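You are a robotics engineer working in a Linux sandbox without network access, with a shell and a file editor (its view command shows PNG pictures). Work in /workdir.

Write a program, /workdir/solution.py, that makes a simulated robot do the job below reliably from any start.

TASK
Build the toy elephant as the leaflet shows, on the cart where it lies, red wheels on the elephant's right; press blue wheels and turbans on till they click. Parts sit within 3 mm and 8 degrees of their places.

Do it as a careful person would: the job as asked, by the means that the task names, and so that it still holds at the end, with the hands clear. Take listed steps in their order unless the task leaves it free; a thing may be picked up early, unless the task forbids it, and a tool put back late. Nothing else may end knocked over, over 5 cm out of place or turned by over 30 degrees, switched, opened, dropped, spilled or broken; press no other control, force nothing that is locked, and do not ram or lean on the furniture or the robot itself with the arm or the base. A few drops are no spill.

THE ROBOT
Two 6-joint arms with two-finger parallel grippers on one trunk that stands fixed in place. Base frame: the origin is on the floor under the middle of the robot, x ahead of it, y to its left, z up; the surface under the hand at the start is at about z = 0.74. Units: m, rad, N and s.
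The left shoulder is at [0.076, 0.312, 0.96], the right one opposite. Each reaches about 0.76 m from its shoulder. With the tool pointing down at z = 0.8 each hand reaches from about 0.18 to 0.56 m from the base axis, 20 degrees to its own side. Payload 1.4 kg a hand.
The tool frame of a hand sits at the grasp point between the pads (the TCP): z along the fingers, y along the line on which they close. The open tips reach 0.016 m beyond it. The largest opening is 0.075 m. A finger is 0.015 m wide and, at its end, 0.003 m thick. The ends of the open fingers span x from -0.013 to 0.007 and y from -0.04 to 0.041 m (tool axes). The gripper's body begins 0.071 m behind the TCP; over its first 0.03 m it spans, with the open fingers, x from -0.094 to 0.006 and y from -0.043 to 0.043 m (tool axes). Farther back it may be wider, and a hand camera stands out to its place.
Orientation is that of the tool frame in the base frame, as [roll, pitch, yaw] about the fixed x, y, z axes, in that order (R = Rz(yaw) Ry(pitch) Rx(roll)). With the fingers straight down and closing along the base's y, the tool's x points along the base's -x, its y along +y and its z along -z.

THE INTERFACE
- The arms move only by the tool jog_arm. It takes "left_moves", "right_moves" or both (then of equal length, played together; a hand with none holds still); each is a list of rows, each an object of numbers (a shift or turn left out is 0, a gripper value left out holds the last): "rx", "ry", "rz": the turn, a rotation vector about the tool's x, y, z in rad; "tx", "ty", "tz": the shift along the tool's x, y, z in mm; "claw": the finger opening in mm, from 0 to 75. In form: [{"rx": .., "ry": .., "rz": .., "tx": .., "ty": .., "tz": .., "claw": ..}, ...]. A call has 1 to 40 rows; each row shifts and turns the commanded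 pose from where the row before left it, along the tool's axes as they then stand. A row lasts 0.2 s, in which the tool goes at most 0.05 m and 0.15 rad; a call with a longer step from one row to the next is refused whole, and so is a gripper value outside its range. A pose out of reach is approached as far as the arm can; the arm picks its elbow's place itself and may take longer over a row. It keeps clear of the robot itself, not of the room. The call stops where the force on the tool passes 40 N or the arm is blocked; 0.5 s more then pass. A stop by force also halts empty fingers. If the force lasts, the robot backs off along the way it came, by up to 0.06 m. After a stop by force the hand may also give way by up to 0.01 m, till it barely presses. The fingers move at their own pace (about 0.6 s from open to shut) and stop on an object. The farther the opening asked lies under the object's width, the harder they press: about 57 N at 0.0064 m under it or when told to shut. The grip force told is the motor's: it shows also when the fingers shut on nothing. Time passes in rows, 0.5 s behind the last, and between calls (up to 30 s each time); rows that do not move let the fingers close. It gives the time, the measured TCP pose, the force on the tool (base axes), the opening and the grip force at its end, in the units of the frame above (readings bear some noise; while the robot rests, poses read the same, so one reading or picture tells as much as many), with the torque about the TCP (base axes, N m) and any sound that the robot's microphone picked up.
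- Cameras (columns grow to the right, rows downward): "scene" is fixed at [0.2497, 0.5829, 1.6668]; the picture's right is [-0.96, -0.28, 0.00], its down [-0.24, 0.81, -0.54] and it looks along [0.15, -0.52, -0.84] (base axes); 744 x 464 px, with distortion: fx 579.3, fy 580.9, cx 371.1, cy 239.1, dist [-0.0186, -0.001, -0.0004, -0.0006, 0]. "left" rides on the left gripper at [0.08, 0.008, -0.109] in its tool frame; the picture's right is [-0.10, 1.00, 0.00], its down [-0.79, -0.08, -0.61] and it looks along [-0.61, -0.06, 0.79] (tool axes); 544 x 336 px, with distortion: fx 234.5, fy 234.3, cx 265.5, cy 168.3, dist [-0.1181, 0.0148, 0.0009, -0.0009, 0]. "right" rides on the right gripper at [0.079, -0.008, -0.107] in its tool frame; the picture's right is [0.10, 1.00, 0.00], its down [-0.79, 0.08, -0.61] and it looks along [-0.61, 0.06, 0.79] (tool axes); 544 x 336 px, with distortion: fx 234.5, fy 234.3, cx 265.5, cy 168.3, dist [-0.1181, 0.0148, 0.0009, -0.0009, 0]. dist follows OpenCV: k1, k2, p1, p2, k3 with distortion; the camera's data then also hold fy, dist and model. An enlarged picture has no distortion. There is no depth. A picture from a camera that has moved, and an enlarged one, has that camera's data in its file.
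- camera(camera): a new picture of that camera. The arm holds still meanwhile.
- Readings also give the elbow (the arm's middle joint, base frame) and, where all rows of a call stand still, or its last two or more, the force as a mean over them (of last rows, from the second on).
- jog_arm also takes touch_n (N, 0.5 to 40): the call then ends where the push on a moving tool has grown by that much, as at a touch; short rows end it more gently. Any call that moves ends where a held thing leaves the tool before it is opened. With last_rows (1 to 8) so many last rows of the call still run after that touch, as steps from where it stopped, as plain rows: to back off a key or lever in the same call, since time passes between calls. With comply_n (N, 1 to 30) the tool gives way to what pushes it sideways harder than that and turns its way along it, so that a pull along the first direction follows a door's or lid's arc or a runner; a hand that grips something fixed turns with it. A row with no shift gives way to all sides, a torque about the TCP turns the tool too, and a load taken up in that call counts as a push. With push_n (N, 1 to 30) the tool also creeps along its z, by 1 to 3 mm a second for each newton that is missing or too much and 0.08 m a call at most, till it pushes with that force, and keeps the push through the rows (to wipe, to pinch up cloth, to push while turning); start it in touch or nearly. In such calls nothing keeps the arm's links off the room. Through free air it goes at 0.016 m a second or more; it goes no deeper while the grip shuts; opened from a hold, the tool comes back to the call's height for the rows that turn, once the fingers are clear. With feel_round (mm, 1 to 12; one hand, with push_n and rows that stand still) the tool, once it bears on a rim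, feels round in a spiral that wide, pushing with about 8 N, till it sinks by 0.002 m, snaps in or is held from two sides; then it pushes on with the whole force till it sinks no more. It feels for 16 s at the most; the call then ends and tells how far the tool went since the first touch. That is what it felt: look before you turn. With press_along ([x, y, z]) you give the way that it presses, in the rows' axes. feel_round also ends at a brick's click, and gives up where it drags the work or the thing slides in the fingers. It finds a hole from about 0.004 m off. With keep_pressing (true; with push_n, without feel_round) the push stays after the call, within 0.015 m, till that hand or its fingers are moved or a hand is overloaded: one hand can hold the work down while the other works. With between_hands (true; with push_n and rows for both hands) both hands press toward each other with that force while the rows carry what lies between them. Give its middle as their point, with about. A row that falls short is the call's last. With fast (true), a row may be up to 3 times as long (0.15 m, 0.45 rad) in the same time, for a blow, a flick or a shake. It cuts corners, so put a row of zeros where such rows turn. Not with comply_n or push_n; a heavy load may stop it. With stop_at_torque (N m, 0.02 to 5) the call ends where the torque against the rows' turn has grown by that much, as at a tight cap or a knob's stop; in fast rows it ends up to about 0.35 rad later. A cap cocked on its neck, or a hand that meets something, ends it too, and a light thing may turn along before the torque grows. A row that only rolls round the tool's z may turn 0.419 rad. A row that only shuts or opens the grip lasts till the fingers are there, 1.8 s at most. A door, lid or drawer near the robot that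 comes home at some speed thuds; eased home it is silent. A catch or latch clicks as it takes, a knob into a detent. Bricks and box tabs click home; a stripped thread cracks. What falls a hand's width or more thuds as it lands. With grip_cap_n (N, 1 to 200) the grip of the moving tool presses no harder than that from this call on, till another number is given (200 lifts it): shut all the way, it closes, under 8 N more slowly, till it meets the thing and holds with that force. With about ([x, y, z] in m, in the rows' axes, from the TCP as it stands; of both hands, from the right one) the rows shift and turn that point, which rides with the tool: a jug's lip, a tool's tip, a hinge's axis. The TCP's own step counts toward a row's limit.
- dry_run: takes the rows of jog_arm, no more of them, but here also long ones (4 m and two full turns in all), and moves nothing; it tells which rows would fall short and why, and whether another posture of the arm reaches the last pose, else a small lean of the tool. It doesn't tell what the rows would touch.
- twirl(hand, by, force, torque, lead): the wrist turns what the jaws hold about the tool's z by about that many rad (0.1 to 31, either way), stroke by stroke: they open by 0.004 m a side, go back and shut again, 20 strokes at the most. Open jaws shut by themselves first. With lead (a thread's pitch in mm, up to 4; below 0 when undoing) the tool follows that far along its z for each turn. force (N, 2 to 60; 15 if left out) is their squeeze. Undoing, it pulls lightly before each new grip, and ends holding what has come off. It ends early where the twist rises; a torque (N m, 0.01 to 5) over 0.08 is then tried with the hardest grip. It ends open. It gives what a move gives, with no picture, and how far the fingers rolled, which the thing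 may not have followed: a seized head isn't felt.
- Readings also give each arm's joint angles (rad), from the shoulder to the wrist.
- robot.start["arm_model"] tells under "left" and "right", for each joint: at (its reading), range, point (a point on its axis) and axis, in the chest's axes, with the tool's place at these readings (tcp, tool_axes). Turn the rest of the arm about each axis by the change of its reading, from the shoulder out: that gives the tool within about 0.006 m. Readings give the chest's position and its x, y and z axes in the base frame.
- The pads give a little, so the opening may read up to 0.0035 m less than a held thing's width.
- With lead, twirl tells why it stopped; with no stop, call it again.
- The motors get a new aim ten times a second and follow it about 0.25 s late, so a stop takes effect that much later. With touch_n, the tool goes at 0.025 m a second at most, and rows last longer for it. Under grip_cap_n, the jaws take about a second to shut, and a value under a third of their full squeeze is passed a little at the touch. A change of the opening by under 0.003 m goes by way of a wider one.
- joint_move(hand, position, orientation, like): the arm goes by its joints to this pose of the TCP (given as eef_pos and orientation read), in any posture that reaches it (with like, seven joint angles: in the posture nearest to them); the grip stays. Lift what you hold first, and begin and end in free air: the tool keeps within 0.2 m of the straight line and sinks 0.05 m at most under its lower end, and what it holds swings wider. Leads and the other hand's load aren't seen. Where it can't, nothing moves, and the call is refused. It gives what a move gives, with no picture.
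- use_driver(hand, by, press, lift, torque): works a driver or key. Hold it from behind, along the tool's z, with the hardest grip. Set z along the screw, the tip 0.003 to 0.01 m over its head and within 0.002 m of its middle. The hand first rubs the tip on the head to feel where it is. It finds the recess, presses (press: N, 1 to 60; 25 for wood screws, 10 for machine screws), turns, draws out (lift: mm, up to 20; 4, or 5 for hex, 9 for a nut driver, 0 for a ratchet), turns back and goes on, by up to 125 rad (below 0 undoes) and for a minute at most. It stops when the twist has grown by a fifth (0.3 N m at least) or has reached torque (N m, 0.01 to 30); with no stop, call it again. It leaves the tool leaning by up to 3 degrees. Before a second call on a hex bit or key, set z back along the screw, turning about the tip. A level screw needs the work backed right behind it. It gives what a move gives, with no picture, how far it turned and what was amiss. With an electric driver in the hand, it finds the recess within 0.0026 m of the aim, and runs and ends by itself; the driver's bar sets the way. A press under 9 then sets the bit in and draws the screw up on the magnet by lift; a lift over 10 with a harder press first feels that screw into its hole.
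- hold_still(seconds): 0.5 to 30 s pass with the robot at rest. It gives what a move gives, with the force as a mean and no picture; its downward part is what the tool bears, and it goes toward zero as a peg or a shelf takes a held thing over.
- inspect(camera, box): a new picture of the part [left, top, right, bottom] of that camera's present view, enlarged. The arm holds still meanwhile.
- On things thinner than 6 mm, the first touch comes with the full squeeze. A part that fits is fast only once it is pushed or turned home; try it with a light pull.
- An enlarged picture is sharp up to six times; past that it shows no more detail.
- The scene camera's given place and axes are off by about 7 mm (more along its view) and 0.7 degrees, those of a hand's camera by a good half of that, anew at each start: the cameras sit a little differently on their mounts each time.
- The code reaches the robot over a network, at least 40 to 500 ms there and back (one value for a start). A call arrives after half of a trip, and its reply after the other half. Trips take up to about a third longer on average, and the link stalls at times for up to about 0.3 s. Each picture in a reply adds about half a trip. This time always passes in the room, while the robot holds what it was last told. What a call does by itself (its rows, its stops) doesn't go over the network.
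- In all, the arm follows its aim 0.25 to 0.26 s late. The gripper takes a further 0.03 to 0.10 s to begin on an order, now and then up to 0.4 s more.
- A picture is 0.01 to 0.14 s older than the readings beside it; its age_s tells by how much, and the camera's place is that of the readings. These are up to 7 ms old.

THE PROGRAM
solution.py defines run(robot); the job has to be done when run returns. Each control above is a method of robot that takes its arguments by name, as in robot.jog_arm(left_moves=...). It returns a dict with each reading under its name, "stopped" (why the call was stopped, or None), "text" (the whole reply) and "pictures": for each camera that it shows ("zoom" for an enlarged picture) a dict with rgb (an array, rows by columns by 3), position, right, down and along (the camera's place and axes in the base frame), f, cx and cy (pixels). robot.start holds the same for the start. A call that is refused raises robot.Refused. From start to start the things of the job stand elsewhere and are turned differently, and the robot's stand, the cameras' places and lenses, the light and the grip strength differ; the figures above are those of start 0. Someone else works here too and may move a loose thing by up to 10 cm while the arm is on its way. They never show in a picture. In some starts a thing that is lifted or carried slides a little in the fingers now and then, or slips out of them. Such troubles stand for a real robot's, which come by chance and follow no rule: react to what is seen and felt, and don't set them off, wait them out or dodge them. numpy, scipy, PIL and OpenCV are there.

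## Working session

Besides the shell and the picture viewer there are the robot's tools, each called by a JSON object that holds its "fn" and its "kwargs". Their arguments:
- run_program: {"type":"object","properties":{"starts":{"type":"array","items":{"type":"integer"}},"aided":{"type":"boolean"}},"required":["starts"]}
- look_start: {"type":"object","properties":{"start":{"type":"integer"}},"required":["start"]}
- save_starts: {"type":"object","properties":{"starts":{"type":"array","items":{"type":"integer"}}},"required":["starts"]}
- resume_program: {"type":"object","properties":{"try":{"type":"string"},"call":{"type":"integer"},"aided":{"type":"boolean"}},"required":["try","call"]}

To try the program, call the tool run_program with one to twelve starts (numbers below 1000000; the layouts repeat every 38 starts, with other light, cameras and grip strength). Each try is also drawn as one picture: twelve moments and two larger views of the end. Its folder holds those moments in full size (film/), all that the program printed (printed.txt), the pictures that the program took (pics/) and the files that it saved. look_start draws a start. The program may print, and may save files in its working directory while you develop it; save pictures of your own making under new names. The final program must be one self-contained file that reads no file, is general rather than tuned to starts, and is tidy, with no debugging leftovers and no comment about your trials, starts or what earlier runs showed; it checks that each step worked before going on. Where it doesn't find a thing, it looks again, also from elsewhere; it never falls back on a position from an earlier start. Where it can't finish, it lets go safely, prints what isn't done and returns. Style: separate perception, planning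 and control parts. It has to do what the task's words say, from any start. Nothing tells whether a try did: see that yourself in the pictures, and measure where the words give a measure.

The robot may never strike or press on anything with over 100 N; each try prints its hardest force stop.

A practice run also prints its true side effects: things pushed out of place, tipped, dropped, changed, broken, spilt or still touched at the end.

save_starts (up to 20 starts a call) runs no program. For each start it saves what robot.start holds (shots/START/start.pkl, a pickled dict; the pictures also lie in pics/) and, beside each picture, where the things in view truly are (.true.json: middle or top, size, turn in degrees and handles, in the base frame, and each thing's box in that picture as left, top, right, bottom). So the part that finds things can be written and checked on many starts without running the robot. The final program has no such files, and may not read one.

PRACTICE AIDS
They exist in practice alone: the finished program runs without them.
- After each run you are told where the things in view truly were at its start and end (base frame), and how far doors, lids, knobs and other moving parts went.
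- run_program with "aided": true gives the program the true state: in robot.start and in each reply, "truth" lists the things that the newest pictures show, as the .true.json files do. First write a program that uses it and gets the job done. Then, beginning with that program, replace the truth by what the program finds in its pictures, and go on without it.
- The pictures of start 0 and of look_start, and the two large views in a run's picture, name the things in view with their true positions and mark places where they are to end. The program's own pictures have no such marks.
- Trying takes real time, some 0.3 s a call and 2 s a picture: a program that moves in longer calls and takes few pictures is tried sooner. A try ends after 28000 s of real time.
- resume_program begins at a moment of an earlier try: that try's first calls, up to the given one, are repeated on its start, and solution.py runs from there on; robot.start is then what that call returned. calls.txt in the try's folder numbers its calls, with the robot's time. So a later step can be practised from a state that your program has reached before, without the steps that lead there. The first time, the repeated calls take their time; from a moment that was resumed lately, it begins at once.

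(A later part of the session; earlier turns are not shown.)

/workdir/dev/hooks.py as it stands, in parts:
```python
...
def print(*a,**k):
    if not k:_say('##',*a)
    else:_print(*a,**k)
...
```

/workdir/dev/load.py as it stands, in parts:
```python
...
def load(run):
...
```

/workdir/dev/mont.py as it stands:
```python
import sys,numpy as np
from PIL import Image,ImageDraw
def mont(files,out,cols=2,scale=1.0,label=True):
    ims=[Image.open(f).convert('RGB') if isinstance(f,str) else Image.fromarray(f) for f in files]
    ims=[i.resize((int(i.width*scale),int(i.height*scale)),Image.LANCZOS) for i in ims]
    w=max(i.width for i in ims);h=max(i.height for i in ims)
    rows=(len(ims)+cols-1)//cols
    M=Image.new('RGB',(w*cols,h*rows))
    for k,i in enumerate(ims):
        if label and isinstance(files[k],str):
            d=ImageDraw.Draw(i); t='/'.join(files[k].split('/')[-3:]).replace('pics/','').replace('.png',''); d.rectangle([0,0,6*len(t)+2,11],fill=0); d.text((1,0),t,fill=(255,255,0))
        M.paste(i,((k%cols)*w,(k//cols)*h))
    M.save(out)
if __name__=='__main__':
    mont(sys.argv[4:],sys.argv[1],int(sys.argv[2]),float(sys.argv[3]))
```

```bash
cd /workdir && cat dev/hooks.py dev/state.py dev/log.py dev/build.py dev/snap.py dev/t13.py dev/tr.sh dev/sh.py dev/ed.py
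```

```text
import time as _time, traceback as _tb, functools as _ft
np.set_printoptions(precision=1, suppress=True, linewidth=200)
class _G: depth=0; calls=0; t=0; truth=[]; n=0; b=None; t0=_time.time(); pics=True; last=None
_G.out=open('trace.txt','w')
def _say(*a): print(f'[{_G.calls}]'+' '*_G.depth,*a,flush=True,file=_G.out)
_print=print
def print(*a,**k):
    if not k:_say('##',*a)
    else:_print(*a,**k)
def _name(a):
    if isinstance(a,Part): return a.kind.name
    if isinstance(a,(Hand,Site,Camera)): return a.name
    if isinstance(a,Stance): return f'<{a.hand.name} c{a.cost:.1f} z{a.tool[:3,2].round(2).tolist()} x{a.tool[:3,0]} at{a.tool[:3,3]} o{a.opening:.0f}{" askew"*int(a.askew)}>'
    if isinstance(a,Transfer): return f'<{a.part.kind.name} {a.cost:.1f} to {a.place.site.name if a.place.site else a.place.T[:3,3]}>'
    if isinstance(a,(bool,np.bool_,int,float,type(None))): return f'{a:.1f}' if isinstance(a,float) else str(a)
    return '.'
def _trace(cls,name,after=None,before=True):
    f=getattr(cls,name)
    def g(self,*a,**k):
        if before:_say(name,*map(_name,a))
        _G.depth+=1
        try:r=f(self,*a,**k)
        finally:_G.depth-=1
        if after:
            s=after(self,r,*a)
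            if s is not None:_say(f' {name} ->',s)
        return r
    setattr(cls,name,g)
_TN={'axle':'axle','wheel':'blue wheel','elephant':'wooden elephant'}
def _err(p):
    c=[np.array(t['centre'])*1e3 for t in _G.truth if 'centre' in t and t['name'].endswith(_TN.get(p.kind.name,p.kind.name))]
    return min((p.centre-x for x in c),key=norm) if c else ''
def _sheet(tag,w,pictures):
    if not _G.pics or not pictures:return
    views=w.belief.predict(pictures,w.present(),w.things()+[f for h in w.hands.values() for f in (h,*h.fingers)],np.zeros(len(w.belief.P)));ims=[]
    for pic in pictures:
        im=np.clip(pic.rgb,0,255).astype(np.uint8).copy()
        for f,o,J in views:
            if o.picture is pic:
                o.search(3);o.evidence(np.zeros(6),0)
                for u,k in zip(o.pixels,o.weights):cv2.circle(im,tuple(int(v) for v in np.round(u*16)),14,(0,255,0) if k>.5 else (255,0,255),-1,cv2.LINE_AA,4)
        ims.append(cv2.resize(im,(im.shape[1]*380//im.shape[0],380),interpolation=cv2.INTER_AREA))
    _G.n+=1;cv2.imwrite(f'v{_G.calls:04d}_{tag}.jpg',np.hstack(ims)[...,::-1],[1,88])
_fit=World.fit
def _fit2(self,*a,**k):
    _G.last=_fit(self,*a,**k);_G.fits.append(_G.last);del _G.fits[:-3];return _G.last
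_G.fits=[];World.fit=_fit2
def _followed(w,r,p,pics,strays):
    _sheet(p.kind.name,w,pics)
    d=np.sqrt(np.abs(np.diag(w.belief.doubt(p,w.bench))))
    return f"{p.kind.name} {r} "+' / '.join(' '.join(f'{o.picture.mount.name[0]}{o.support:.2f}x{len(o.points)}' for o in f.outlines(p)) for f in _G.fits[-len(strays):])+f' err{_err(p)} sd{d[:3].round(2).tolist()}'+(f' inhand{p.T[:3,3]}{p.T[:3,2].round(3).tolist()} w{p.parent.opening:.1f}' if isinstance(p.parent,Hand) else '')
def _observed(w,r,pics):
    _sheet('obs',w,pics);return f'{pics[0].mount.name} {r.support(*w.things()):.2f}x{r.count(*w.things())} cart{_err(w.cart)}'
def _state(i,r,*a):
    m=i.miss();return f'{_name(r)} {a[0]:.1f} d={i.distance():.1f} lat{m-i.way*(m@i.way)} F{np.array(_G.reply[i.hand.name+"_contact_force"])}'
_follow=World.follow
def _follow2(w,p,pics,strays):
    if pics:_dump(f's{_G.calls:04d}',dict(world=get_state(w),part=w.belief.members.index(p),calls=[q.call for q in pics],strays=strays,truth=_G.truth))
    return _follow(w,p,pics,strays)
World.follow=_follow2
_pinit=Picture.__init__
def _pinit2(s,*a):_pinit(s,*a);s.call=_G.calls
Picture.__init__=_pinit2
def _dump(n,d):
    import gzip,os
    os.makedirs('snap',exist_ok=True);_pk.dump(d,gzip.open(f'snap/{n}.gz','wb',1))
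_advance=Builder.advance
def _advance2(b,site):
    _dump(f'a{_G.calls:04d}',dict(world=get_state(b.world),arms={h.name:{k:v for k,v in vars(a).items() if isinstance(v,np.ndarray)} for h,a in b.drive.arms.items()}))
    _say('ADVANCE',site.name,f't={_G.reply["t"]:.0f} real={_time.time()-_G.t0:.0f} cpu={_time.process_time():.0f}');return _advance(b,site)
Builder.advance=_advance2
_trace(World,'follow',_followed,False);_trace(World,'observe',_observed,False)
_trace(World,'find',lambda w,r,p,pic,*a:f'{p.kind.name} {r} {pic.mount.name} {_err(p) if r else ""} {p.centre if r else ""} up{p.pose[2,2]:.2f}',False)
_trace(World,'find_fingers',lambda w,r,h:f'{r} {h.camera.T[:3,3]}',False)
_trace(Planner,'next_carry',lambda s,r,*a:_name(r))
_trace(Planner,'path',lambda s,r,*a:None if r else 'NO PATH',False)
_trace(Lookout,'view',lambda s,r,h,p,*a:f'{h.name} {r} {h.camera.pose[:3,3]-p}',False)
for _n in ('take','bring','set_down','insert','back'):_trace(Fitter,_n)
for _n in ('settle','feed','stir','lean'):_trace(Insertion,_n,_state,False)
def _sits(b,r,p):
    if p.site:
        m=gap(p.pose,p.kind.nearest(b.world.goal(p.site),p.pose));return f'{p.site.name} {m[:3]} {m[3:]/DEG}'
    return 'LOST'
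_trace(Builder,'inspect',_sits,False);_trace(Fitter,'put_back')
class _Spy(Logged):
    def _w(s,n,kw,r):
        Logged._w(s,n,kw,r);_G.calls+=n!='start'
        if r.get('truth') and (n in('camera','inspect')):_G.truth=r['truth']+[t for t in _G.truth if t['name'] not in {u['name'] for u in r['truth']}]
        if 't' in r:_G.reply=r
        for l in r['text'].split('\n'):
            if not l.startswith(('left_','right_','t:','chest','truth','taken','left joints','right joints')) and 'of its own' not in l:_say('!!',l[:300])
_run=run
def run(robot):
    try:_run(_Spy(robot))
    except Exception:_say('EXC',_tb.format_exc()[-500:])
    _print(*[l for l in open('trace.txt') if '##' in l or 'EXC' in l][-6:],end='',sep='');_say('END robot time',_G.reply['t'],'cpu',round(_time.process_time()))

def get_state(w):
    M=w.belief.members;S=[]
    for m in M:
        d={k:v for k,v in vars(m).items() if k in('T','errors','q','load','slack','known','opening')}
        for k in('parent','held'):
            if hasattr(m,k):d[k]=None if getattr(m,k) is None else M.index(getattr(m,k))
        if hasattr(m,'site'):d['site']=m.site and m.site.name
        if isinstance(m,Hand):d['fixed']=[f.T for f in m.fingers+m.links]
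        S.append(d)
    import copy
    return copy.deepcopy((w.belief.P,S))
def set_state(w,state):
    import copy
    w.belief.P,S=copy.deepcopy(state);M=w.belief.members
    for m,d in zip(M,S):
        for k,v in d.items():
            if k in('parent','held'):v=None if v is None else M[v]
            if k=='site':v=next((s for s in SITES if s.name==v),None)
            if k=='fixed':
                for f,T in zip(m.fingers+m.links,v):f.T=T
            else:setattr(m,k,v)
        m.memo=None
import pickle as _pk
class Logged:
    def __init__(s,robot):
        s._r=robot;s.start=robot.start;s.Refused=robot.Refused
        s._f=open('log.pkl','wb');s._w('start',{},robot.start)
    def _w(s,n,kw,r):
        d=dict(r)
        d['pictures']={k:{a:b for a,b in v.items() if a!='rgb'} for k,v in r.get('pictures',{}).items()}
        _pk.dump((n,kw,d),s._f);s._f.flush()
    def __getattr__(s,n):
        f=getattr(s._r,n)
        def g(**kw):
            r=f(**kw);s._w(n,kw,r);return r
        return g
import glob,os,sys
W='/workdir/'
def source(upto='z'):
    return ''.join(open(f).read() for f in sorted(glob.glob(W+'src/[a-z]_*.py')) if os.path.basename(f)[0]<=upto)
if __name__=='__main__':
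    s=source()
    if 'final' not in sys.argv:
        s+='\n'+open(W+'dev/log.py').read()+open(W+'dev/state.py').read()+open(W+'dev/hooks.py').read()
        for f in sys.argv[1:]:s+='\n'+(open(f).read() if os.path.exists(f) else f)+'\n'
    open(W+'solution.py','w').write(s);compile(s,'solution.py','exec')
from off import *
import gzip
exec(open('/workdir/dev/state.py').read())
class Replay:
    def __init__(s,run):
        s.dir='/workdir/runs/'+run;L,P=load(run);s.P={p['call']:p for p in P};s.L=L
        s.start=dict(L[0][2]);s.start['pictures']={k:dict(v,rgb=cv2.imread(f'{s.dir}/pics/000_{k}.png')[...,::-1]) for k,v in s.start['pictures'].items()}
        s.w=World(s);s.calls=sorted(int(f[-7:-3]) for f in glob.glob(s.dir+'/snap/s*'))
    def pic(s,c):
        p=s.P[c];return Picture(dict(p,rgb=rgb(p)),s.w.scene if p['camera']=='scene' else s.w.hands[p['camera']].camera)
    def at(s,c,kind='s'):
        d=pickle.load(gzip.open(f'{s.dir}/snap/{kind}{c:04d}.gz'));set_state(s.w,d['world']);s.d=d
        if kind=='s':return s.w.belief.members[d['part']],[s.pic(k) for k in d['calls']],d['strays']
def sheet(w,pics,part=None,sc=1,raw=False):
    views=w.belief.predict(pics,w.present(),[part] if part else w.things(),np.zeros(len(w.belief.P)))
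    for f,o,J in views:o.search(3);o.evidence(np.zeros(6),0)
    return [im for p in pics for im in ([overlay(p,[],sc)] if raw else [])+[overlay(p,views,sc)]]
def grid(ims,cols,h=336,w=544):
    ims=[cv2.resize(i,(w,h),interpolation=cv2.INTER_AREA) for i in ims]
    while len(ims)%cols:ims.append(0*ims[0])
    save('/workdir/tmp/v.png',np.vstack([np.hstack(ims[i:i+cols]) for i in range(0,len(ims),cols)]))
from off import *
def plan_all(w,n):
    pl=Planner(w);out=[];t00=time.time()
    for h in w.hands.values():put_hand(h,pl.rest_pose(h))
    for site in SITES:
        for it in range(7):
            t0=time.time();tag='';b=None
            bl=list(pl.intruders(site))
            if site.kind in(WHEEL,AXLE):
                b=pl.backing(site.base or site)
                if b is None:tag='**NOBACK**'
                else:bl+=b.blockers;tag=f'b{b.cost:.1f}'
            if not bl:
                ts=[pl.transfer(p,site,(),b if site.kind is WHEEL else None) for p in w.parts if p.kind is site.kind and p.site is None];ts=[t for t in ts if t]
                if not ts:
                    out.append(f'**FAIL {site.name}**');p=[p for p in w.parts if p.kind is site.kind and p.site is None][0];p.put(site.T,ON_TABLE,w.part_at(site.base));p.site=site;break
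                t=min(ts,key=lambda t:t.cost);bl=t.blockers
            if bl:
                t=pl.clearing(bl[0]);tag='clear-'
                if t is None:out.append('**NOCLEAR**');bl[0].T=shifted(bl[0].T,(0,100,0));continue
            p=t.part;h=t.take.hand;[put_hand(k,pl.rest_pose(k)) for k in w.hands.values()]
            a=pl.path(h,shifted(t.take.tool,t.take.lead_out),t.take.opening);put_hand(h,t.take.tool,t.take.grip.width);p.put(inv(t.take.grip.T),ON_TABLE,h);h.held=p
            put_hand(h,shifted(t.take.tool,t.take.lead_in));b=pl.path(h,shifted(t.leave.tool,t.leave.lead_in),h.opening);put_hand(h,t.leave.tool);h.held=None
            p.hand_to(w.part_at(site.base) if t.place.site else w.bench,ON_TABLE);p.site=t.place.site
            put_hand(h,shifted(t.leave.tool,t.leave.lead_out));c=pl.path(h,pl.rest_pose(h),t.leave.opening)
            if p.site:p.T=site.T
            out.append(f"{tag}{p.kind.name[:3]}:{h.name[0]}{t.cost:.1f}({lean(t.take.tool):.0f}{'s'*int(t.take.askew)},{lean(t.leave.tool):.0f}){'' if p.site else '>'}"+''.join(f'**NOPATH{k}**' for k,v in enumerate((a,b,c)) if v is None)+(f'[{time.time()-t0:.0f}s]' if time.time()-t0>5 else ''))
            if p.site:break
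        else:out.append('**LOOP**');break
    print(n,w.bench.T[:2,3],f'{time.time()-t00:.0f}s',*out,flush=True)
if __name__=='__main__':
    for n in map(int,sys.argv[1:]):plan_all(true_world(n),n)
#!/bin/bash
# tr.sh RUN from to [width]
awk -v a=$2 -v b=$3 '/^\[/{n=substr($1,2)+0; if(n>=a&&n<=b)print}' /workdir/runs/$1/trace.txt | sed -E "s/ +/ /g; s/\[ /[/g" | cut -c1-${4:-200}
import sys,glob,cv2,numpy as np
run=glob.glob('/workdir/runs/'+sys.argv[1])[0];rows=[];W=1850;tiles=[]
for a in sys.argv[2:]:
    for f in sorted(glob.glob(f'{run}/v{int(a):04d}_*.jpg')):
        im=cv2.imread(f);cv2.putText(im,f.split('/')[-1],(3,14),0,.5,(0,255,255),1);tiles.append(im[:,:W])
row=[]
for t in tiles+[None]:
    if t is None or sum(x.shape[1] for x in row)+t.shape[1]>W:
        r=np.hstack(row);rows.append(r);row=[]
    row.append(t)
w=max(r.shape[1] for r in rows)
cv2.imwrite('/workdir/tmp/v.png',np.vstack([np.pad(r,((0,0),(0,w-r.shape[1]),(0,0))) for r in rows]))
def sub(f,a,b,n=1):
    import glob
    f=glob.glob('/workdir/src/'+f+'_*.py')[0] if len(f)==1 else f
    s=open(f).read();assert s.count(a)>=1,('missing',f,a);assert n==0 or s.count(a)==n,('count',s.count(a),a);open(f,'w').write(s.replace(a,b))
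def between(f,a,b,new):
    import glob
    f=glob.glob('/workdir/src/'+f+'_*.py')[0] if len(f)==1 else f
    s=open(f).read();i=s.index(a);j=s.index(b,i+1) if b else len(s);open(f,'w').write(s[:i]+new+s[j:])
```

```bash
cd /workdir && cat dev/off.py dev/load.py dev/t11.py && ls tmp | head -80 && df -h . | tail -1 && du -sh runs
```

```text
import os;os.environ['OPENBLAS_NUM_THREADS']='1'
import sys,json,pickle,time,glob;sys.path[:0]=['/workdir/dev']
from load import *
import build
open('/workdir/tmp/lib.py','w').write(build.source())
exec(compile(build.source(),'/workdir/tmp/lib.py','exec'),globals())
from mont import mont
np.set_printoptions(precision=2,suppress=True,linewidth=200)
KINDS={k.name:k for k in (CART,AXLE,WHEEL,ELEPHANT,EARS,SADDLE,SEAT,RIDER,GUARD,TURBAN,PARASOL)}
def save(f,im):cv2.imwrite(f,im[...,::-1])
def truths(n):
    T={}
    for f in glob.glob(f'/workdir/shots/{n}/pics/*.true.json'):
        for t in json.load(open(f))['things']:
            if 'centre' in t:T[t['name'],tuple(t['centre'])]=t
    return list(T.values())
def overlay(pic,views,sc=1):
    im=cv2.resize(np.clip(pic.rgb,0,255).astype(np.uint8),None,fx=sc,fy=sc,interpolation=cv2.INTER_CUBIC)
    for f,o,J in views:
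        if o.picture is not pic:continue
        w=getattr(o,'weights',np.zeros(len(o.pixels)))
        for u,k in zip(o.pixels,w):
            cv2.circle(im,tuple(int(v) for v in np.round(((u+.5)*sc-.5)*16)),14,(0,255,0) if k>.5 else (255,0,255),-1,cv2.LINE_AA,4)
    return im
class Still:
    """fake robot: start pictures only; zooms are resampled crops"""
    def __init__(s,n):s.start=pickle.load(open(f'/workdir/shots/{n}/start.pkl','rb'));s.n=0
    def camera(s,camera):return s.start
    def inspect(s,camera,box):
        s.n+=1;p=s.start['pictures'][camera];k=min(2.5,p['rgb'].shape[1]/(box[2]-box[0]))
        im=cv2.resize(np.asarray(p['rgb'])[box[1]:box[3],box[0]:box[2]],None,fx=k,fy=k,interpolation=cv2.INTER_CUBIC)
        return {'pictures':{'zoom':dict(p,rgb=im,f=p['f']*k,fy=p['fy']*k,cx=(p['cx']-box[0])*k,cy=(p['cy']-box[1])*k)}}
def world_of(r):
    w=World(r)
    for n,h in w.hands.items():h.read(h.kinematics.inverse(tool_reading(r.start,n)),np.zeros(6),75)
    return w
def true_world(n,rng=None):
    rng=rng or np.random.default_rng(n);w=world_of(Still(n));tr=truths(n)
    e=[t for t in tr if 'ears' in t['name']][0]['centre'];C=np.array([e[0]*1e3-100,e[1]*1e3+187,740]);w.bench.T=pose(C)
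    for p in w.parts:
        if p.known:continue
        t=[t for t in tr if t['name'].endswith(p.kind.name)][0];tr.remove(t);c=np.array(t['centre'])*1e3-C
        p.T=pose((*c[:2],0),rz(rng.uniform(0,7) if p.kind is PARASOL else t['yaw']*DEG))@p.kind.rests[0][0];p.known=True
    return w
def put_hand(h,T,o=None):h.read(h.exact_joints(T),np.zeros(6),h.opening if o is None else o)
def lean(T):return np.arccos(-T[2,2])/DEG*(1 if T[2,0]<0 else -1)
class FakePic(Picture):
    def __init__(s,f,W=480,H=360):
        super().__init__(dict(rgb=np.zeros((H,W,3)),f=f,cx=W/2,cy=H/2),None)
def render(w,bodies,at,az,el,dist=700,f=800):
    out=rz(az*DEG)@ry(-el*DEG)@X;R=tool_axes(-out,np.cross(Z,out));eye=pose(at+dist*out,R);p=FakePic(f)
    st=Stage(p,eye,[(t.shape,t.pose) for t in w.things()]+[b for body in bodies for b in body])
    u,v=np.meshgrid(np.arange(480),np.arange(360));rays=p.rays(np.c_[u.ravel(),v.ravel()].astype(float))@R.T
    c=np.vstack([st.cast(rays[i:i+20000])[1] for i in range(0,len(rays),20000)])
    return (255*(c/255)**.7).reshape(360,480,3).astype(np.uint8)
import pickle,glob,os,numpy as np,cv2
def load(run):
    d=run if os.path.isdir(run) else '/workdir/runs/'+run
    L=[];f=open(d+'/log.pkl','rb')
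    while True:
        try:L.append(pickle.load(f))
        except Exception:break
    files=sorted([p for p in glob.glob(d+'/pics/*.png') if not os.path.basename(p).startswith('000_')],key=lambda p:int(os.path.basename(p).split('_')[0]))
    P=[];last=L[0][2];i=0
    for c,(n,kw,r) in enumerate(L):
        if 't' in r:last=r
        if n in('camera','inspect'):
            p=dict(list(r['pictures'].values())[0]);p.update(file=files[i] if i<len(files) else None,camera=kw['camera'],zoom=n=='inspect',read=last,call=c,truth=r.get('truth'));i+=1;P.append(p)
    return L,P
def rgb(p):return cv2.imread(p['file'])[...,::-1].copy()
from off import *
ims=[]
for n in map(int,sys.argv[1:]):
    r=Still(n);w=world_of(r);t0=time.time();pic=w.scene.first
    ok=w.find_bench(pic);tr=truths(n);e=[t for t in tr if 'ears' in t['name']][0]['centre'];C=np.array([e[0]*1e3-100,e[1]*1e3+187,740])
    line=f'{n} {ok} {(w.bench.T[:2,3]-C[:2]).round()} {time.time()-t0:.1f}s '
    for p in w.parts:
        if p.known:continue
        if w.find(p,pic,p.kind.rests[:1]):
            c=apply(p.T,p.kind.centre);d=min(norm((np.array(t['centre'])*1e3-C-c)[:2]) for t in tr+[dict(name=p.kind.name,centre=[0,0,0])] if t['name'].endswith(p.kind.name))
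            line+=f' {p.kind.name[:3]}{d:.0f}'
        else:line+=f' NO-{p.kind.name}'
    print(line,f'{time.time()-t0:.1f}s',r.n,flush=True)
    ims+=[overlay(pic,w.fit([pic]).views)]
mont(ims[:8],'../tmp/a.png',2,.85)
a.png
a1.png
a2.png
a3.png
a4.png
arm0.pkl
arm12.pkl
arm2.pkl
arm6.pkl
b1.png
b2.png
ba_006_start0.pkl
ba_006_start12.pkl
ba_006_start2.pkl
ba_006_start6.pkl
ba_007_start13.pkl
ba_007_start3.pkl
ba_008_start11.pkl
ba_008_start15.pkl
ba_008_start19.pkl
e.py
leaflet.png
lib.py
o11.txt
ov
src_calib
v.png
x.py
/dev/vda        252G  3.1G   79G   4% /
1.1G	runs
```

View /workdir/start0/pics/000_scene.png

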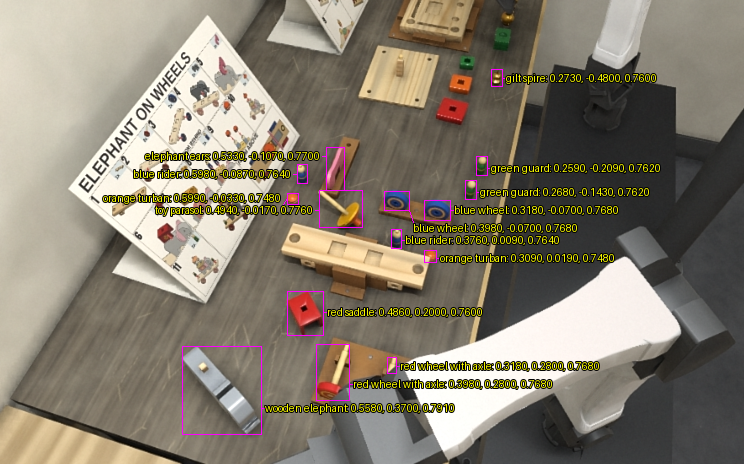

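```bash
cd /workdir && grep -h "ADVANCE\|END\|##" runs/019_start0/trace.txt runs/019_start3/trace.txt | cut -c1-150; grep -c . runs/019_start0/calls.txt; awk '{print $0}' runs/019_start0/calls.txt | sed -n 1,5p; cut -d' ' -f2- runs/019_start0/calls.txt | grep -o "jog_arm\|inspect\|camera" | sort | uniq -c; free -m
```

```text
[28] ADVANCE front axle t=59 real=67 cpu=8
[77] ADVANCE rear axle t=131 real=161 cpu=16
[111] ADVANCE rear axle t=174 real=227 cpu=19
[164] ADVANCE front blue wheel t=253 real=337 cpu=26
[199] ADVANCE front blue wheel t=308 real=403 cpu=33
[246] ADVANCE rear blue wheel t=390 real=516 cpu=44
[284] ADVANCE rear blue wheel t=445 real=594 cpu=56
[344] ADVANCE elephant t=526 real=715 cpu=65
[389] ADVANCE ears t=596 real=813 cpu=74
[432] ADVANCE saddle t=670 real=907 cpu=82
[477] ADVANCE seat t=751 real=1009 cpu=91
[514] ADVANCE rear rider t=806 real=1080 cpu=97
[565] ADVANCE front rider t=873 real=1161 cpu=106
[618] ADVANCE rear turban t=949 real=1254 cpu=114
[666] ADVANCE front turban t=1046 real=1376 cpu=124
[669] ## Setback at the front turban: the arm fell short
[690] ADVANCE saddle t=1082 real=1434 cpu=136
[691] ## Setback at the saddle: no way to do it was found
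[709] ADVANCE saddle t=1118 real=1485 cpu=152
[710] ## Setback at the saddle: no way to do it was found
[728] ADVANCE saddle t=1154 real=1538 cpu=169
[729] ## Setback at the saddle: no way to do it was found
[731] ## Stopped, since no way to do it was found. Not done: saddle, front turban, parasol, rear guard, front guard.
[731] END robot time 1180.6 cpu 178
[61] ADVANCE front axle t=131 real=151 cpu=14
[93] ADVANCE front axle t=192 real=242 cpu=19
[144] ADVANCE rear axle t=270 real=349 cpu=28
[192] ADVANCE front blue wheel t=342 real=438 cpu=34
[234] ## Setback at the front blue wheel: it doesn't sit in its place
[245] ADVANCE rear blue wheel t=448 real=578 cpu=47
[297] ADVANCE elephant t=530 real=722 cpu=57
[327] ADVANCE elephant t=573 real=779 cpu=62
[372] ADVANCE ears t=649 real=880 cpu=69
[396] ## Setback at the ears: the arm fell short
[423] ADVANCE ears t=745 real=1000 cpu=82
[443] ## Setback at the ears: the ears sits badly in the hand
[469] ADVANCE ears t=817 real=1077 cpu=92
[512] ADVANCE saddle t=898 real=1177 cpu=100
[552] ADVANCE seat t=965 real=1266 cpu=106
[564] ## Setback at the seat: the arm fell short
[579] ADVANCE seat t=1002 real=1310 cpu=114
[588] ## Setback at the seat: the arm fell short
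[603] ADVANCE seat t=1040 real=1354 cpu=120
[614] ## Setback at the seat: the arm fell short
[618] ## Stopped, since the arm fell short. Not done: seat, rear rider, front rider, rear turban, front turban, parasol, rear guard, front guard.
[618] END robot time 1070.7 cpu 121
731
1 4.6 s jog_arm
2 8.4 s jog_arm
3 8.7 s camera
4 9.2 s inspect
5 9.9 s camera
     47 camera
    273 inspect
    411 jog_arm
               total        used        free      shared  buff/cache   available
Mem:            3984         329        3466          13         420        3655
Swap:              0           0           0
```

```bash
cd /workdir && for r in 019_start0 019_start1 019_start3; do echo $r; grep -h "inspect ->" runs/$r/trace.txt | sed -E "s/ +/ /g; s/\[ /[/g; s/inspect ->//" | head -24 | paste - - - ; done; cd dev; python -c "
from load import *
L,P=load('019_start0')
T={}
for n,kw,r in L:
    for t in r.get('truth') or []:
        if 'centre' in t: T.setdefault(t['name'],[]).append(t)
for k,v in T.items(): print(k,[ {a:b for a,b in t.items() if a not in('name','box')} for t in v[-1:]])
" | cut -c1-220
```

```text
019_start0
[77]  front axle [-0.3 -0.8 0.3] [0.2 0. 0.4]	[164]  rear axle [-0.6 -1.1 0.4] [0.4 -0. -0.5]	[246]  front blue wheel [0.2 -1.9 -0.6] [1. -0. -0.1]
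[344]  rear blue wheel [-0.1 -0.7 0.1] [0.8 -0. 0.1]	[389]  elephant [-0.2 0.2 0.3] [0.4 -0. -0.2]	[432]  ears [0.3 0.7 1. ] [-0.1 0. -0.1]
[477]  saddle [0.3 0.3 1. ] [-0.1 -0. -0.2]	[514]  seat [-0. -0.2 0.9] [-0.1 0. -0. ]	[565]  rear rider [0.5 0. -0. ] [0.1 0.4 -0. ]
[618]  front rider [-0.3 0.2 -0.3] [-0.2 0.3 -0. ]	[666]  rear turban [0.2 0.3 0.2] [0.2 0.4 0. ]	[674]  front axle [-0.2 -1.1 0.1] [0.2 -0. 0.3]
[675]  rear axle [0.1 -1. -0.1] [0.1 -0. -0.1]	[678]  front blue wheel [-0. -0.3 -0.2] [-0.1 -0. -0.1]	[679]  rear blue wheel [-0.1 -0.1 -0.3] [0.1 -0. -0. ]
[681]  elephant [0.1 0.3 0.7] [0.1 -0.1 -0.1]	[683]  ears [0.3 0.5 1. ] [-0.1 -0.1 -0.2]	[684]  saddle [3.6 -6.7 -9.4] [-4. -1.2 -0.2]
[686]  seat [0.2 -0.5 1. ] [-0.3 -0.3 -0.3]	[688]  rear rider [0.4 0.4 -0.1] [0.2 0.5 -0. ]	[689]  front rider [-0.1 0.3 -0.4] [0.3 0.2 0. ]
[690]  rear turban [0. 0.1 0.5] [-0.2 -0.3 0. ]	[694]  front axle [-0.2 -1.1 0. ] [0.2 -0. 0.4]	[695]  rear axle [0.1 -1. -0.1] [0.1 -0. -0.1]
019_start1
[76]  front axle [-0.4 -0.7 0.3] [0.1 0. 0.5]	[129]  rear axle [0. -1.2 -0.2] [0.7 -0. -0.4]	[193]  front blue wheel [0.6 -1.5 0.2] [0.7 -0. -0.5]
[250]  rear blue wheel [-0.1 -0.9 -1. ] [0.7 0. 0.3]	[294]  elephant [-0.1 0.2 0.4] [0.5 -0.2 0.2]	[350]  ears [0.4 0.3 1. ] [0. -0.6 -0.3]
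[368]  front axle [0.4 -3.2 -1. ] [-4.3 0. -1. ]	[369]  rear axle [2.3 -2.7 -5.4] [-3.8 0. -1.2]	[370]  front blue wheel [-0.3 -0.3 -0.2] [-2.3 -0.1 -1.9]
[371]  rear blue wheel [-0.3 -0.1 -0.3] [-0.3 0. 0.1]	[372]  elephant [-0.1 0.4 0.3] [0.4 -0.1 0.1]	[373]  ears [0.5 0.2 1.2] [0.2 -0.7 0.1]
[392]  front axle [-0.1 -2.1 -0.2] [0.5 0. 0.7]	[411]  rear axle [0.1 -1.2 0.1] [0.5 -0. 0.4]	[447]  saddle [0.1 -0. 1. ] [0. 0. 0.2]
[484]  seat [0.2 0.4 1. ] [0.6 0.1 0.2]	[535]  rear rider [0.1 -0. -0.2] [-0.2 -0.2 -0. ]	
019_start3
[144]  front axle [-0.1 -0.9 0.2] [0.2 0. 0.1]	[192]  rear axle [-0.4 -0.8 0.3] [0.6 -0. -0.3]	[234]  front blue wheel [0.7 -2. -0.9] [0.7 -0. -0. ]
[238]  front axle [-0.1 -0.1 0.8] [0.5 0. -0.1]	[239]  rear axle [-0.4 -0.9 0. ] [0.5 0. -0.1]	[245]  front blue wheel [0.4 -1.8 -1. ] [-0. 0. 0.1]
[297]  rear blue wheel [0.2 -1.3 0.4] [0.6 -0. 0.5]	[372]  elephant [0.6 -0.4 0.4] [0.1 -0.1 -0.1]	[416]  front axle [-0. -0.8 0.1] [0.2 0. 0.1]
[417]  rear axle [-0.4 -1. -0.1] [0.3 -0. 0. ]	[420]  front blue wheel [0. -0.5 -0.2] [0. -0. -0.1]	[421]  rear blue wheel [0.2 -0.3 0.1] [0. 0. 0.2]
[423]  elephant [0.5 -0.3 0.5] [0. -0.1 -0.1]	[462]  front axle [0.1 -1. -0.2] [0.1 0. 0.2]	[463]  rear axle [-0.3 -1. -0.1] [0.2 -0. 0. ]
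[466]  front blue wheel [-0.1 -0.4 -0. ] [-0. -0. -0.1]	[467]  rear blue wheel [0.1 -0.3 0. ] [-0.2 0. 0.2]	[469]  elephant [0.5 -0.4 0.5] [-0.1 -0.1 -0.1]
[512]  ears [-0.3 0.6 1.2] [0.2 -0.2 0.3]	[552]  saddle [0.5 0.7 0.8] [0.5 -0.1 -0.1]	[569]  front axle [0.1 -1.1 -0.3] [0.1 0. 0.2]
[570]  rear axle [-0.2 -1. -0.2] [0.1 0. 0.1]	[573]  front blue wheel [-0.2 -0.4 0.1] [-0.1 -0. -0.3]	[574]  rear blue wheel [-0. -0.2 -0.1] [-0.2 -0. 0.1]
red wheel with axle [{'centre': [0.353, 0.079, 0.767], 'size': [0.047, 0.047, 0.089], 'yaw': 0.0, 'tilt': 90, 'foot_top_z': [0.744, 0.791]}]
wooden elephant [{'centre': [0.411, 0.08, 0.839], 'size': [0.147, 0.028, 0.102], 'yaw': 180.0, 'tilt': 0, 'foot_top_z': [0.788, 0.89]}]
elephant ears [{'centre': [0.383, 0.081, 0.866], 'size': [0.09, 0.007, 0.053], 'yaw': -91.0, 'tilt': 0, 'foot_top_z': [0.84, 0.893]}]
red saddle [{'centre': [0.437, 0.08, 0.862], 'size': [0.054, 0.039, 0.04], 'yaw': -1.0, 'tilt': 0, 'foot_top_z': [0.842, 0.882]}]
yellow seat [{'centre': [0.437, 0.08, 0.893], 'size': [0.07, 0.034, 0.022], 'yaw': -1.0, 'tilt': 0, 'foot_top_z': [0.882, 0.904]}]
toy parasol [{'centre': [0.367, -0.194, 0.775], 'size': [0.056, 0.056, 0.103], 'yaw': -92.0, 'tilt': 128, 'foot_top_z': [0.718, 0.833]}]
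blue rider [{'centre': [0.415, 0.081, 0.916], 'size': [0.018, 0.018, 0.048], 'yaw': 29.0, 'tilt': 0, 'foot_top_z': [0.892, 0.939]}]
green guard [{'centre': [0.259, -0.209, 0.762], 'size': [0.018, 0.018, 0.044], 'yaw': -109.0, 'tilt': 0, 'foot_top_z': [0.74, 0.784]}]
blue wheel [{'centre': [0.353, 0.041, 0.767], 'size': [0.047, 0.047, 0.013], 'yaw': 2.0, 'tilt': 90, 'foot_top_z': [0.744, 0.791]}]
orange turban [{'centre': [0.415, 0.081, 0.942], 'size': [0.021, 0.021, 0.016], 'yaw': 122.0, 'tilt': 0, 'foot_top_z': [0.934, 0.95]}]
gilt spire [{'centre': [0.273, -0.48, 0.76], 'size': [0.021, 0.021, 0.04], 'yaw': -90.0, 'tilt': 0, 'foot_top_z': [0.74, 0.78]}]
pine toy cart [{'centre': [0.433, 0.08, 0.776], 'size': [0.256, 0.06, 0.035], 'yaw': 180.0, 'tilt': 0, 'foot_top_z': [0.759, 0.794]}]
jar [{'centre': [0.363, 0.555, 0.756], 'size': [0.041, 0.041, 0.033], 'yaw': -90.0, 'tilt': 0, 'foot_top_z': [0.74, 0.773]}]
green altar block [{'centre': [0.283, -0.62, 0.753], 'size': [0.05, 0.034, 0.026], 'yaw': -86.0, 'tilt': 0, 'foot_top_z': [0.74, 0.766]}]
red roof tier [{'centre': [0.348, -0.355, 0.748], 'size': [0.058, 0.058, 0.016], 'yaw': -94.0, 'tilt': 0, 'foot_top_z': [0.74, 0.756]}]
toy elephant cart leaflet [{'centre': [0.751, 0.009, 0.873], 'size': [0.42, 0.193, 0.265], 'yaw': -93.0, 'tilt': 0, 'foot_top_z': [0.74, 1.005]}]
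bell [{'centre': [0.463, 0.555, 0.757], 'size': [0.04, 0.04, 0.034], 'yaw': -90.0, 'tilt': 0, 'foot_top_z': [0.74, 0.774]}]
orange roof tier [{'centre': [0.348, -0.443, 0.748], 'size': [0.045, 0.045, 0.016], 'yaw': -89.0, 'tilt': 0, 'foot_top_z': [0.74, 0.756]}]
green roof tier [{'centre': [0.348, -0.519, 0.748], 'size': [0.032, 0.032, 0.016], 'yaw': -84.0, 'tilt': 0, 'foot_top_z': [0.74, 0.756]}]
```

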